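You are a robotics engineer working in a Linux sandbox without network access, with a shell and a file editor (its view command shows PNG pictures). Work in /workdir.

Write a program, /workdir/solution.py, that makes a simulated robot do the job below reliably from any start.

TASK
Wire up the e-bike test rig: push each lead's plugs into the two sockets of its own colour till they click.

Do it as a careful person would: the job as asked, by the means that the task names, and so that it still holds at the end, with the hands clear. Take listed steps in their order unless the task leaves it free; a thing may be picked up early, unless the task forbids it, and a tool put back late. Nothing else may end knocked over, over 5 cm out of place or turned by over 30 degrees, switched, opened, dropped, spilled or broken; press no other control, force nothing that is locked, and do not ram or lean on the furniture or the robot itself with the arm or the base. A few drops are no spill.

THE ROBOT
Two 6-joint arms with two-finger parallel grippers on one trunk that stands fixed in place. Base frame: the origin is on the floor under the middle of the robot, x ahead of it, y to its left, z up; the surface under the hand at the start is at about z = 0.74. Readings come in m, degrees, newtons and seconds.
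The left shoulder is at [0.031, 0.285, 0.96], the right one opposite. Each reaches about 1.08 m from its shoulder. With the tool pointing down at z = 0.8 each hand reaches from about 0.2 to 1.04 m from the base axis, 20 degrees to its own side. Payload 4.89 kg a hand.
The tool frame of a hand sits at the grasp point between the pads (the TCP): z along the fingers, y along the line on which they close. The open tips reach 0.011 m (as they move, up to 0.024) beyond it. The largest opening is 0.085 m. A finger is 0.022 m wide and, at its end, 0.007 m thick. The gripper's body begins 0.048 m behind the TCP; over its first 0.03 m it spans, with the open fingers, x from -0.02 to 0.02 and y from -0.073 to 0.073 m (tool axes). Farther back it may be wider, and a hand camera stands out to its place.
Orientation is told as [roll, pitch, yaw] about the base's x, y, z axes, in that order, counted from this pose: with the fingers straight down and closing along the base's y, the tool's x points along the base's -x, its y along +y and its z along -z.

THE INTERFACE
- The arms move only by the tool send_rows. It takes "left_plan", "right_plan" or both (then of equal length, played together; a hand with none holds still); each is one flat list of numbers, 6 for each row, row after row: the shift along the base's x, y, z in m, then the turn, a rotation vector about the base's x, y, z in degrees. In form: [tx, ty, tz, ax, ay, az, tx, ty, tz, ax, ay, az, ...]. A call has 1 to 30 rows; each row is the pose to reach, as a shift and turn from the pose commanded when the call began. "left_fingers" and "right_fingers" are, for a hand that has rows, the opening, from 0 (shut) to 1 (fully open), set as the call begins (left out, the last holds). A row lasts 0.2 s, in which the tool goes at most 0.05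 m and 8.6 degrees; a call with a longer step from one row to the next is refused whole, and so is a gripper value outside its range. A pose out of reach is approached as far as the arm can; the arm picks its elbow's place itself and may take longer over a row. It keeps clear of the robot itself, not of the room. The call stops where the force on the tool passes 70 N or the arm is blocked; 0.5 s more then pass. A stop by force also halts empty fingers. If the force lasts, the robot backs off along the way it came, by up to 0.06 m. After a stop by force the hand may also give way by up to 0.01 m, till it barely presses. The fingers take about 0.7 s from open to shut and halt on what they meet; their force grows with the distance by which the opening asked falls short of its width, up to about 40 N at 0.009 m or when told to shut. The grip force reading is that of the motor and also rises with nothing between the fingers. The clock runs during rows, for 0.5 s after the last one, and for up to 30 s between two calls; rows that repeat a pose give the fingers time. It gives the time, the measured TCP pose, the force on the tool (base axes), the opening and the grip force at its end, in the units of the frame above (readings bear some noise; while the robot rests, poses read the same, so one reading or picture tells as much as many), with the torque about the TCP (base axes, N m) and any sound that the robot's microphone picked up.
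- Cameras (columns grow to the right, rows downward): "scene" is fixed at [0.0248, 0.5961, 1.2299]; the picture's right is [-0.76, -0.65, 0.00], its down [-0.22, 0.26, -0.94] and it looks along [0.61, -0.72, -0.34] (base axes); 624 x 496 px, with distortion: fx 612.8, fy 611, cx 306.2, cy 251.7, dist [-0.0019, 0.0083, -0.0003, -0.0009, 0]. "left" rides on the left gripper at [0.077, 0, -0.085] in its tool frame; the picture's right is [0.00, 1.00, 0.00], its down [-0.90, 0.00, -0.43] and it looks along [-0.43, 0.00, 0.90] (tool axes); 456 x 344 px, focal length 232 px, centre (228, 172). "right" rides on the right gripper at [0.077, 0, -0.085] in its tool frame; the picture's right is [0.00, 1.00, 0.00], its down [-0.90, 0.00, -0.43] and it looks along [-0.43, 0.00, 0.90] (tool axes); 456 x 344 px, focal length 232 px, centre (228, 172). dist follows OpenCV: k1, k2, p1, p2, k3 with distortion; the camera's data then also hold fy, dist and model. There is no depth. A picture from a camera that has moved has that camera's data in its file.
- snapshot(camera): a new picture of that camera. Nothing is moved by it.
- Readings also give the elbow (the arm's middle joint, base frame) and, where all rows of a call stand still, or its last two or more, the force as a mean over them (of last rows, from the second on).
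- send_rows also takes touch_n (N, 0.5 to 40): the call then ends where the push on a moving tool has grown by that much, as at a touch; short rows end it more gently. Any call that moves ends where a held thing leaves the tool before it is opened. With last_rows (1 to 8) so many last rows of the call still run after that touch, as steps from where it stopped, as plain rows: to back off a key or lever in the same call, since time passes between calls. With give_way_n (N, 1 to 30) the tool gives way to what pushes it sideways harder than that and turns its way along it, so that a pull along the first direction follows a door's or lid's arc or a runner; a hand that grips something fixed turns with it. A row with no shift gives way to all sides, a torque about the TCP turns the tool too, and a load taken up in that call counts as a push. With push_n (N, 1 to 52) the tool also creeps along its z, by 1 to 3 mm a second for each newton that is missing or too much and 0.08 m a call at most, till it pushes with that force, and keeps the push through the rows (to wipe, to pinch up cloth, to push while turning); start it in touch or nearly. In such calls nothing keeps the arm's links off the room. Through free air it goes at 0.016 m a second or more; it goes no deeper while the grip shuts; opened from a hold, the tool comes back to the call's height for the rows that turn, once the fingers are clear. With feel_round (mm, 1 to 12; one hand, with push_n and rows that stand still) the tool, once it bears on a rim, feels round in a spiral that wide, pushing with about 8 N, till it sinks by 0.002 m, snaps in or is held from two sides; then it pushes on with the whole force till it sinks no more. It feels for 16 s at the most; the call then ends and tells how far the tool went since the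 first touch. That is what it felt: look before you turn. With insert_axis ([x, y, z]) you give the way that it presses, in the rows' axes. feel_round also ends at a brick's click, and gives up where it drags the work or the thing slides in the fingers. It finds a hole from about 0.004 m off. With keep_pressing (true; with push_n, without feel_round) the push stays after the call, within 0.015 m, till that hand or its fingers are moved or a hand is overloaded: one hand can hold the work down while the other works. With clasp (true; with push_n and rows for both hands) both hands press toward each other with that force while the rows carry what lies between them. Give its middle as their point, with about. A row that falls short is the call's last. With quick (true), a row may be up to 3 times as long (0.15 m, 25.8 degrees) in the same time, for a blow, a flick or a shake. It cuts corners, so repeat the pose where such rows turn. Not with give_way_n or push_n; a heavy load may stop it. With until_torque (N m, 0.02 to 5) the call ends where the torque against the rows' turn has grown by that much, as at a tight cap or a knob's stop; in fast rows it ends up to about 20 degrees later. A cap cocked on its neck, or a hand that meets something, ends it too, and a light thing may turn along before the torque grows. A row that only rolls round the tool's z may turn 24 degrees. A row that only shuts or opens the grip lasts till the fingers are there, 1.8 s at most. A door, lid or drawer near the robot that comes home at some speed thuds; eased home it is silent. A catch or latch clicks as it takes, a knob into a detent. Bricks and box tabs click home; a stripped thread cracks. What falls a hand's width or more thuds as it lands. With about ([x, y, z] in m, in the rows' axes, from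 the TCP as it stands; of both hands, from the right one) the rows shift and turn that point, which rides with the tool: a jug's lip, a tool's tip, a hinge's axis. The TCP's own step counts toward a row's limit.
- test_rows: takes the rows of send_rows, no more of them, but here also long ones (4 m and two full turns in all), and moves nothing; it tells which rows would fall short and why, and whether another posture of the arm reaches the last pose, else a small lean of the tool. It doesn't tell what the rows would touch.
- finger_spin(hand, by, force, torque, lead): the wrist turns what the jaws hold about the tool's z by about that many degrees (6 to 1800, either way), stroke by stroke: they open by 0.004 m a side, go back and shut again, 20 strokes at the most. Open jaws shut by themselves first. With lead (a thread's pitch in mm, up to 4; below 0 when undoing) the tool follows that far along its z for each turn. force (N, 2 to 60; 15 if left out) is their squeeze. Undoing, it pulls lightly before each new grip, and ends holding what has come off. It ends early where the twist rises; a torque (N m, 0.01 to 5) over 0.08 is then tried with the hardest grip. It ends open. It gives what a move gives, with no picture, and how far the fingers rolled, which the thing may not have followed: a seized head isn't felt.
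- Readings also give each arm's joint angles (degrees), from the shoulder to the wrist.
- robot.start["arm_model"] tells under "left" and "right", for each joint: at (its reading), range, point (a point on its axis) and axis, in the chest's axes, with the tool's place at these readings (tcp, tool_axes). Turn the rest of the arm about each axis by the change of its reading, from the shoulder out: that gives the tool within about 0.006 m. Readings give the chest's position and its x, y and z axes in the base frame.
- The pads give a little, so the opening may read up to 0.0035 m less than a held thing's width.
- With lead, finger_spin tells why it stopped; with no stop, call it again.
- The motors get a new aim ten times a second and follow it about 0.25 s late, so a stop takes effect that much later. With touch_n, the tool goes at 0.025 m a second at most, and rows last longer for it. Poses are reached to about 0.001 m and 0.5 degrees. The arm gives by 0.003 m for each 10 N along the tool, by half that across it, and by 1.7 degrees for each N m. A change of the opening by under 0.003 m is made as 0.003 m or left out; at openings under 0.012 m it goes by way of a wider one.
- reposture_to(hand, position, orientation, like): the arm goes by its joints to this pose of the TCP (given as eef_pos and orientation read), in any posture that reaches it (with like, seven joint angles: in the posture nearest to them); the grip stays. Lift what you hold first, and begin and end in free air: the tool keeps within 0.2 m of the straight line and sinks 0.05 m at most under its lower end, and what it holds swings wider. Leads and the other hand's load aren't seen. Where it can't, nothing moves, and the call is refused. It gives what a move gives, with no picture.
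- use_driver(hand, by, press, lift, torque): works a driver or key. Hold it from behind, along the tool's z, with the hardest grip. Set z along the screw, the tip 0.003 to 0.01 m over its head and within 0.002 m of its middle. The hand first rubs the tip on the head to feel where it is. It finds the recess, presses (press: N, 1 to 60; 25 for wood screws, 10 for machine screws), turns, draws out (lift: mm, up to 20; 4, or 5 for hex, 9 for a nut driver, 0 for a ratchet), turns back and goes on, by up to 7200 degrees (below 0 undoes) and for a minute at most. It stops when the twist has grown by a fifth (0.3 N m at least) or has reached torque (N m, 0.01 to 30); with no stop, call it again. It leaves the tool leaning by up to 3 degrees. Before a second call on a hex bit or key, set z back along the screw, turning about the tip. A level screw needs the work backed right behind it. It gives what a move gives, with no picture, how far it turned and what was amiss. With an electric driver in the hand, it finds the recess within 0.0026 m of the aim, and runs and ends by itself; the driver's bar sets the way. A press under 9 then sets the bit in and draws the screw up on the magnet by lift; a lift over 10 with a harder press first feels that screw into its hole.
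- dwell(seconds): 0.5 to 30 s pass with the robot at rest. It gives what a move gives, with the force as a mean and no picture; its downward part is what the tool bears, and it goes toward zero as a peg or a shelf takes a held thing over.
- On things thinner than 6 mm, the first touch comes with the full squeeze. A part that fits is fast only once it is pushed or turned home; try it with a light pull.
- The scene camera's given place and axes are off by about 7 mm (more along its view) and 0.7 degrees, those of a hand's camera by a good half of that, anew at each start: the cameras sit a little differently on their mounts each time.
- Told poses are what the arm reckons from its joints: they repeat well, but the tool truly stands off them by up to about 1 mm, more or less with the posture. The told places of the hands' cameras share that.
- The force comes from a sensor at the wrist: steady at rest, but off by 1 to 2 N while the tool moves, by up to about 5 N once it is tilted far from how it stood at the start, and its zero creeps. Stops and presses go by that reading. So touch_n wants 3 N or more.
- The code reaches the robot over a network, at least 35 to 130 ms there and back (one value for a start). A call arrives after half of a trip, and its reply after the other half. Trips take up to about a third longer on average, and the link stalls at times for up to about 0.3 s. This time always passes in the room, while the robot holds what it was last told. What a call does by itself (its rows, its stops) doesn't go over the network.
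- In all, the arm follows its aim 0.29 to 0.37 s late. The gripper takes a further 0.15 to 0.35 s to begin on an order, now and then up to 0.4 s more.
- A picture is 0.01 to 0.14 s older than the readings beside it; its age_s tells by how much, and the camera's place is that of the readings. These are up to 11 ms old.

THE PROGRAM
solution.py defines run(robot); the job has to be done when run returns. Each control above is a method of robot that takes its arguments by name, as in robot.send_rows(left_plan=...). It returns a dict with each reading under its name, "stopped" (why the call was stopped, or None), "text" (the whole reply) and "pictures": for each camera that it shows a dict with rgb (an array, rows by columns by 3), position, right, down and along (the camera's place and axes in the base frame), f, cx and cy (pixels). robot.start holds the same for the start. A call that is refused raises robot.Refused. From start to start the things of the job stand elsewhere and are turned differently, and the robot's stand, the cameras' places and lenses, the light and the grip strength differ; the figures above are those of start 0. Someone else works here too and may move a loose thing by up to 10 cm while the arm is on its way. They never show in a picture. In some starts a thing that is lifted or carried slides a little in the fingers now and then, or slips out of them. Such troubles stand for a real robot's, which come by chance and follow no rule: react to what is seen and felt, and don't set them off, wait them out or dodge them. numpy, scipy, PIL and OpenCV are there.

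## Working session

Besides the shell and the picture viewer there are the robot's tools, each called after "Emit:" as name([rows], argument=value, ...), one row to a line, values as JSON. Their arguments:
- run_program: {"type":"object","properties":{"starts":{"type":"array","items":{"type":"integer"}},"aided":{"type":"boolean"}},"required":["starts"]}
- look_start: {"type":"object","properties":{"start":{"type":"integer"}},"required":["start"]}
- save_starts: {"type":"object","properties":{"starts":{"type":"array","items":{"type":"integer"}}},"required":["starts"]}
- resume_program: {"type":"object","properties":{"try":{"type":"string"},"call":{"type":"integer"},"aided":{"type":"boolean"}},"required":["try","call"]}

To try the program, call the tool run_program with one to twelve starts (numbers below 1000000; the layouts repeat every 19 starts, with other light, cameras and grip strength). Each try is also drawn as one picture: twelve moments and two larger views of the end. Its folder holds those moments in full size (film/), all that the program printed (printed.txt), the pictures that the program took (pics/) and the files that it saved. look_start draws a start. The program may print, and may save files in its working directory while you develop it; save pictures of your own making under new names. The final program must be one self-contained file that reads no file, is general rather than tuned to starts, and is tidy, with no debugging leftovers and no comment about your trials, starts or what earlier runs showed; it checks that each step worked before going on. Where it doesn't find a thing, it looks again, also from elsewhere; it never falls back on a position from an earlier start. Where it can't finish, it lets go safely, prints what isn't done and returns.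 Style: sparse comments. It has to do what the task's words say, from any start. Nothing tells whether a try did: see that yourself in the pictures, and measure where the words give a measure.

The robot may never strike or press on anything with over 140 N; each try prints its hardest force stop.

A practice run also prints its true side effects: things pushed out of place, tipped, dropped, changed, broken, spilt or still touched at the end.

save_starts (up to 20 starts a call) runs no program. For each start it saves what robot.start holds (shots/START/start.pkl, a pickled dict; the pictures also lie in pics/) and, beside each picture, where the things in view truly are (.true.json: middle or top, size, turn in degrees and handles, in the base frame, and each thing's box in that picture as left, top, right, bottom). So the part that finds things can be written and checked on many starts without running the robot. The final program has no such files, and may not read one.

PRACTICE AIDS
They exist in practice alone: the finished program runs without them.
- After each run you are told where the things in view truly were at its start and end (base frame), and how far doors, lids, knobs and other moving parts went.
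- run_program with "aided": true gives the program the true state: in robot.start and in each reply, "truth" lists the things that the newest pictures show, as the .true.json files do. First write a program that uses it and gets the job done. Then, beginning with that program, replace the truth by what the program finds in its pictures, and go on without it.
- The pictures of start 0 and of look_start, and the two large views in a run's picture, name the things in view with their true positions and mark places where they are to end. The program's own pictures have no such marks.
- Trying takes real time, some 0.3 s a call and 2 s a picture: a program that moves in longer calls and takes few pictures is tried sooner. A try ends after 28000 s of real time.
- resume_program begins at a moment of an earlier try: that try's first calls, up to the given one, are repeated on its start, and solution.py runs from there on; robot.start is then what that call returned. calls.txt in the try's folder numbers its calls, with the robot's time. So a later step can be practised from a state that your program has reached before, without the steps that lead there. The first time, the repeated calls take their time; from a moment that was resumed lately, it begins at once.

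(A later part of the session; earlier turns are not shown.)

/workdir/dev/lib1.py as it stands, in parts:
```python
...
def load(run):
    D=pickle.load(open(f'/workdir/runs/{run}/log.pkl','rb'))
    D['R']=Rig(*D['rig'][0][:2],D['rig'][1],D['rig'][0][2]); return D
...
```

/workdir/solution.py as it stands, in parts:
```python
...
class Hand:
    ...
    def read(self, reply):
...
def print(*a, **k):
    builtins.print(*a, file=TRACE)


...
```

Emit:
resume_program(try="043_start342", call=684)

```text
start 342: the program ran to its end; ended at 1428 s after 26 calls; force stops 0; side effects: none; picture: runs/044_start342/film.png
truly, at the start (base frame, m): red lead middle [0.914, 0.092, 0.743]; red plug middle [0.918, -0.005, 0.746], turned 169.0 degrees; red plug middle [0.876, 0.003, 0.746], turned 169.0 degrees; purple lead middle [0.818, 0.021, 0.743]; purple plug middle [0.854, -0.069, 0.746], turned -171.0 degrees; purple plug middle [0.812, -0.076, 0.746], turned -171.0 degrees; green lead middle [0.592, 0.032, 0.743]; green plug middle [0.611, -0.063, 0.746], turned 179.0 degrees; green plug middle [0.569, -0.062, 0.746], turned 179.0 degrees; blue lead middle [0.713, 0.044, 0.743]; blue plug middle [0.731, -0.052, 0.746], turned 178.0 degrees; blue plug middle [0.689, -0.05, 0.746], turned 178.0 degrees; white lead middle [0.475, 0.051, 0.743]; white plug middle [0.477, -0.046, 0.746], turned 169.0 degrees; white plug middle [0.436, -0.038, 0.746], turned 169.0 degrees; yellow lead middle [0.37, 0.06, 0.743]
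truly, at the end (base frame, m): red lead middle [0.816, -0.026, 0.78]; red plug middle [0.92, -0.088, 0.78], turned 179.0 degrees; red plug middle [0.71, -0.088, 0.78], turned -180.0 degrees; purple lead middle [0.775, -0.032, 0.77]; purple plug middle [0.85, -0.088, 0.78], turned 1.0 degrees; purple plug middle [0.678, -0.088, 0.78], turned 180.0 degrees; green lead middle [0.696, -0.005, 0.764]; green plug middle [0.78, -0.088, 0.78], turned -180.0 degrees; green plug middle [0.614, -0.088, 0.78], turned 179.0 degrees; blue lead middle [0.564, -0.004, 0.766]; blue plug middle [0.646, -0.088, 0.78], turned -180.0 degrees; blue plug middle [0.48, -0.088, 0.78], turned 180.0 degrees; white lead middle [0.486, -0.012, 0.764]; white plug middle [0.582, -0.088, 0.78], turned -179.0 degrees; white plug middle [0.41, -0.089, 0.78], turned 180.0 degrees; yellow lead middle [0.449, -0.014, 0.768]
   again 220 sag 0 width 12.9
   push | 21.9 6N  | 21.3 12N  | 20.4 17N  | 20.2 24N  | 20.0 30N  | 18.6 33N  | 15.7 34N  | 12.2 33N 
   again 150 sag 0 width 12.9
   push | 21.8 8N  | 21.7 15N  | 21.6 23N  | 21.2 28N  | 20.8 34N  | 13.5 24N 

   again 150 sag 0 width 12.9
   push | 21.8 8N  | 21.7 15N  | 21.6 23N  | 21.2 28N  | 20.8 34N  | 13.5 24N
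```

```bash
cd /workdir/dev; cp v6/final_solution.py ../solution.py; md5sum ../solution.py; python - <<'EOF'
import pickle,cv2,numpy as np,os
D=pickle.load(open('/tmp/rounds.pkl','rb'))
rows=[]
for s in (313,342,345):
    r=[k for k in D if k.endswith(f'start{s}')][0]; js,seq=D[r]
    t=[]
    for j,c in zip(js,seq):
        if c=='H':
            im=cv2.imread(j[:-4]+'png')[40:260,160:296].copy(); cv2.putText(im,f"{s}:{os.path.basename(j)[:3]}",(2,14),0,0.5,(0,255,255),1); t.append(im)
    rows.append(np.hstack(t))
cv2.imwrite('/workdir/view/held.png',np.vstack(rows))
EOF
```

```text
20026dbedb3d61be790c137f92cadb21  ../solution.py
```

View /workdir/view/held.png

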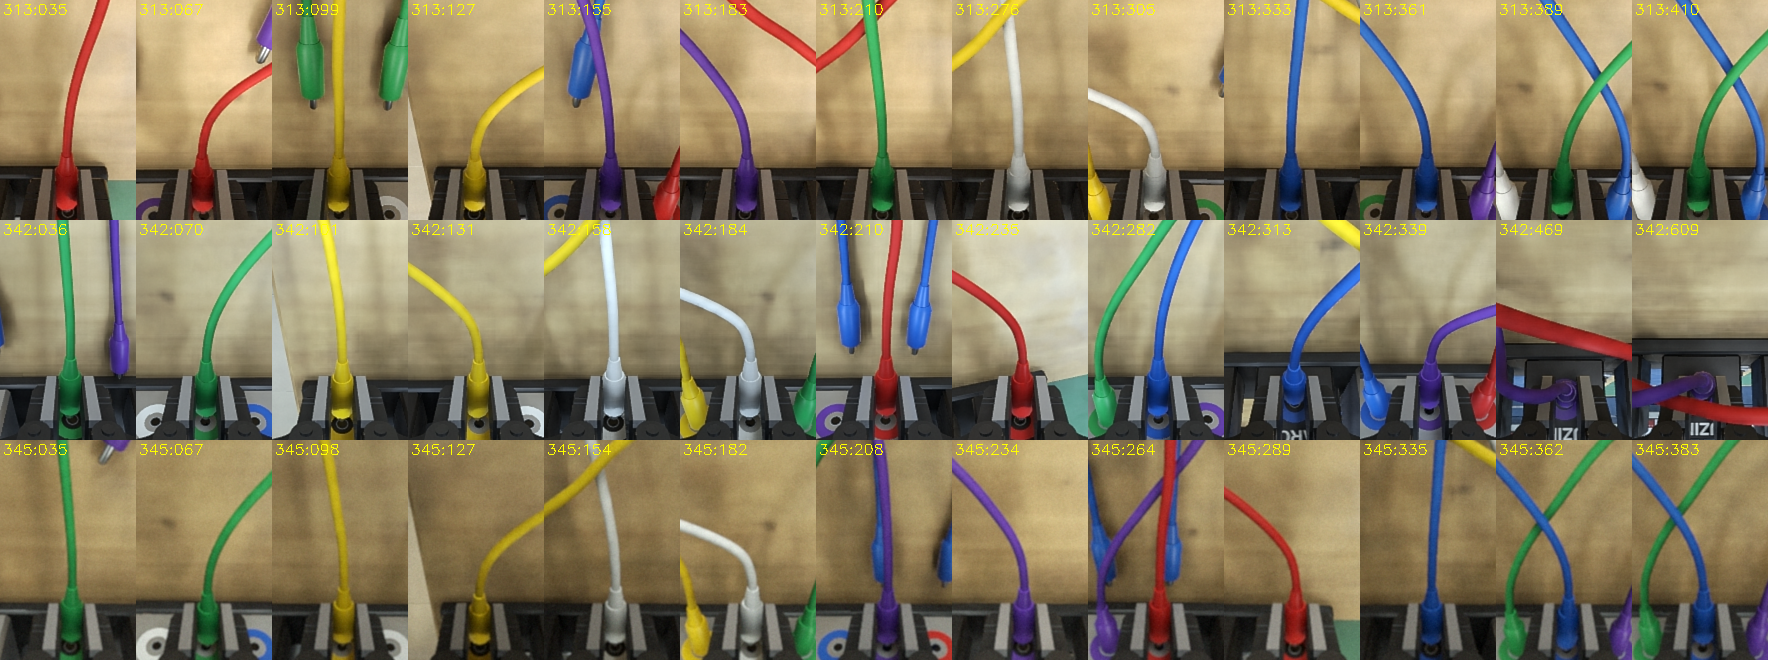

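```bash
cd /workdir; md5sum solution.py runs/042_start311/solution.py runs/043_start348/solution.py; (cd dev && python lint.py | cut -c1-120); python -c "import ast;ast.parse(open('solution.py').read());print('parses')"; cat runs/04[23]_start*/printed.txt | sort | uniq -c
```

```text
20026dbedb3d61be790c137f92cadb21  solution.py
20026dbedb3d61be790c137f92cadb21  runs/042_start311/solution.py
20026dbedb3d61be790c137f92cadb21  runs/043_start348/solution.py
long []
once ['run']
attrs never read set()
undefined set()
leftovers ['        print("Not done: the rig\'s sockets were not found, so nothing is plugged in.")', '        print("A 
parses
     24 All twelve plugs have clicked home.
```

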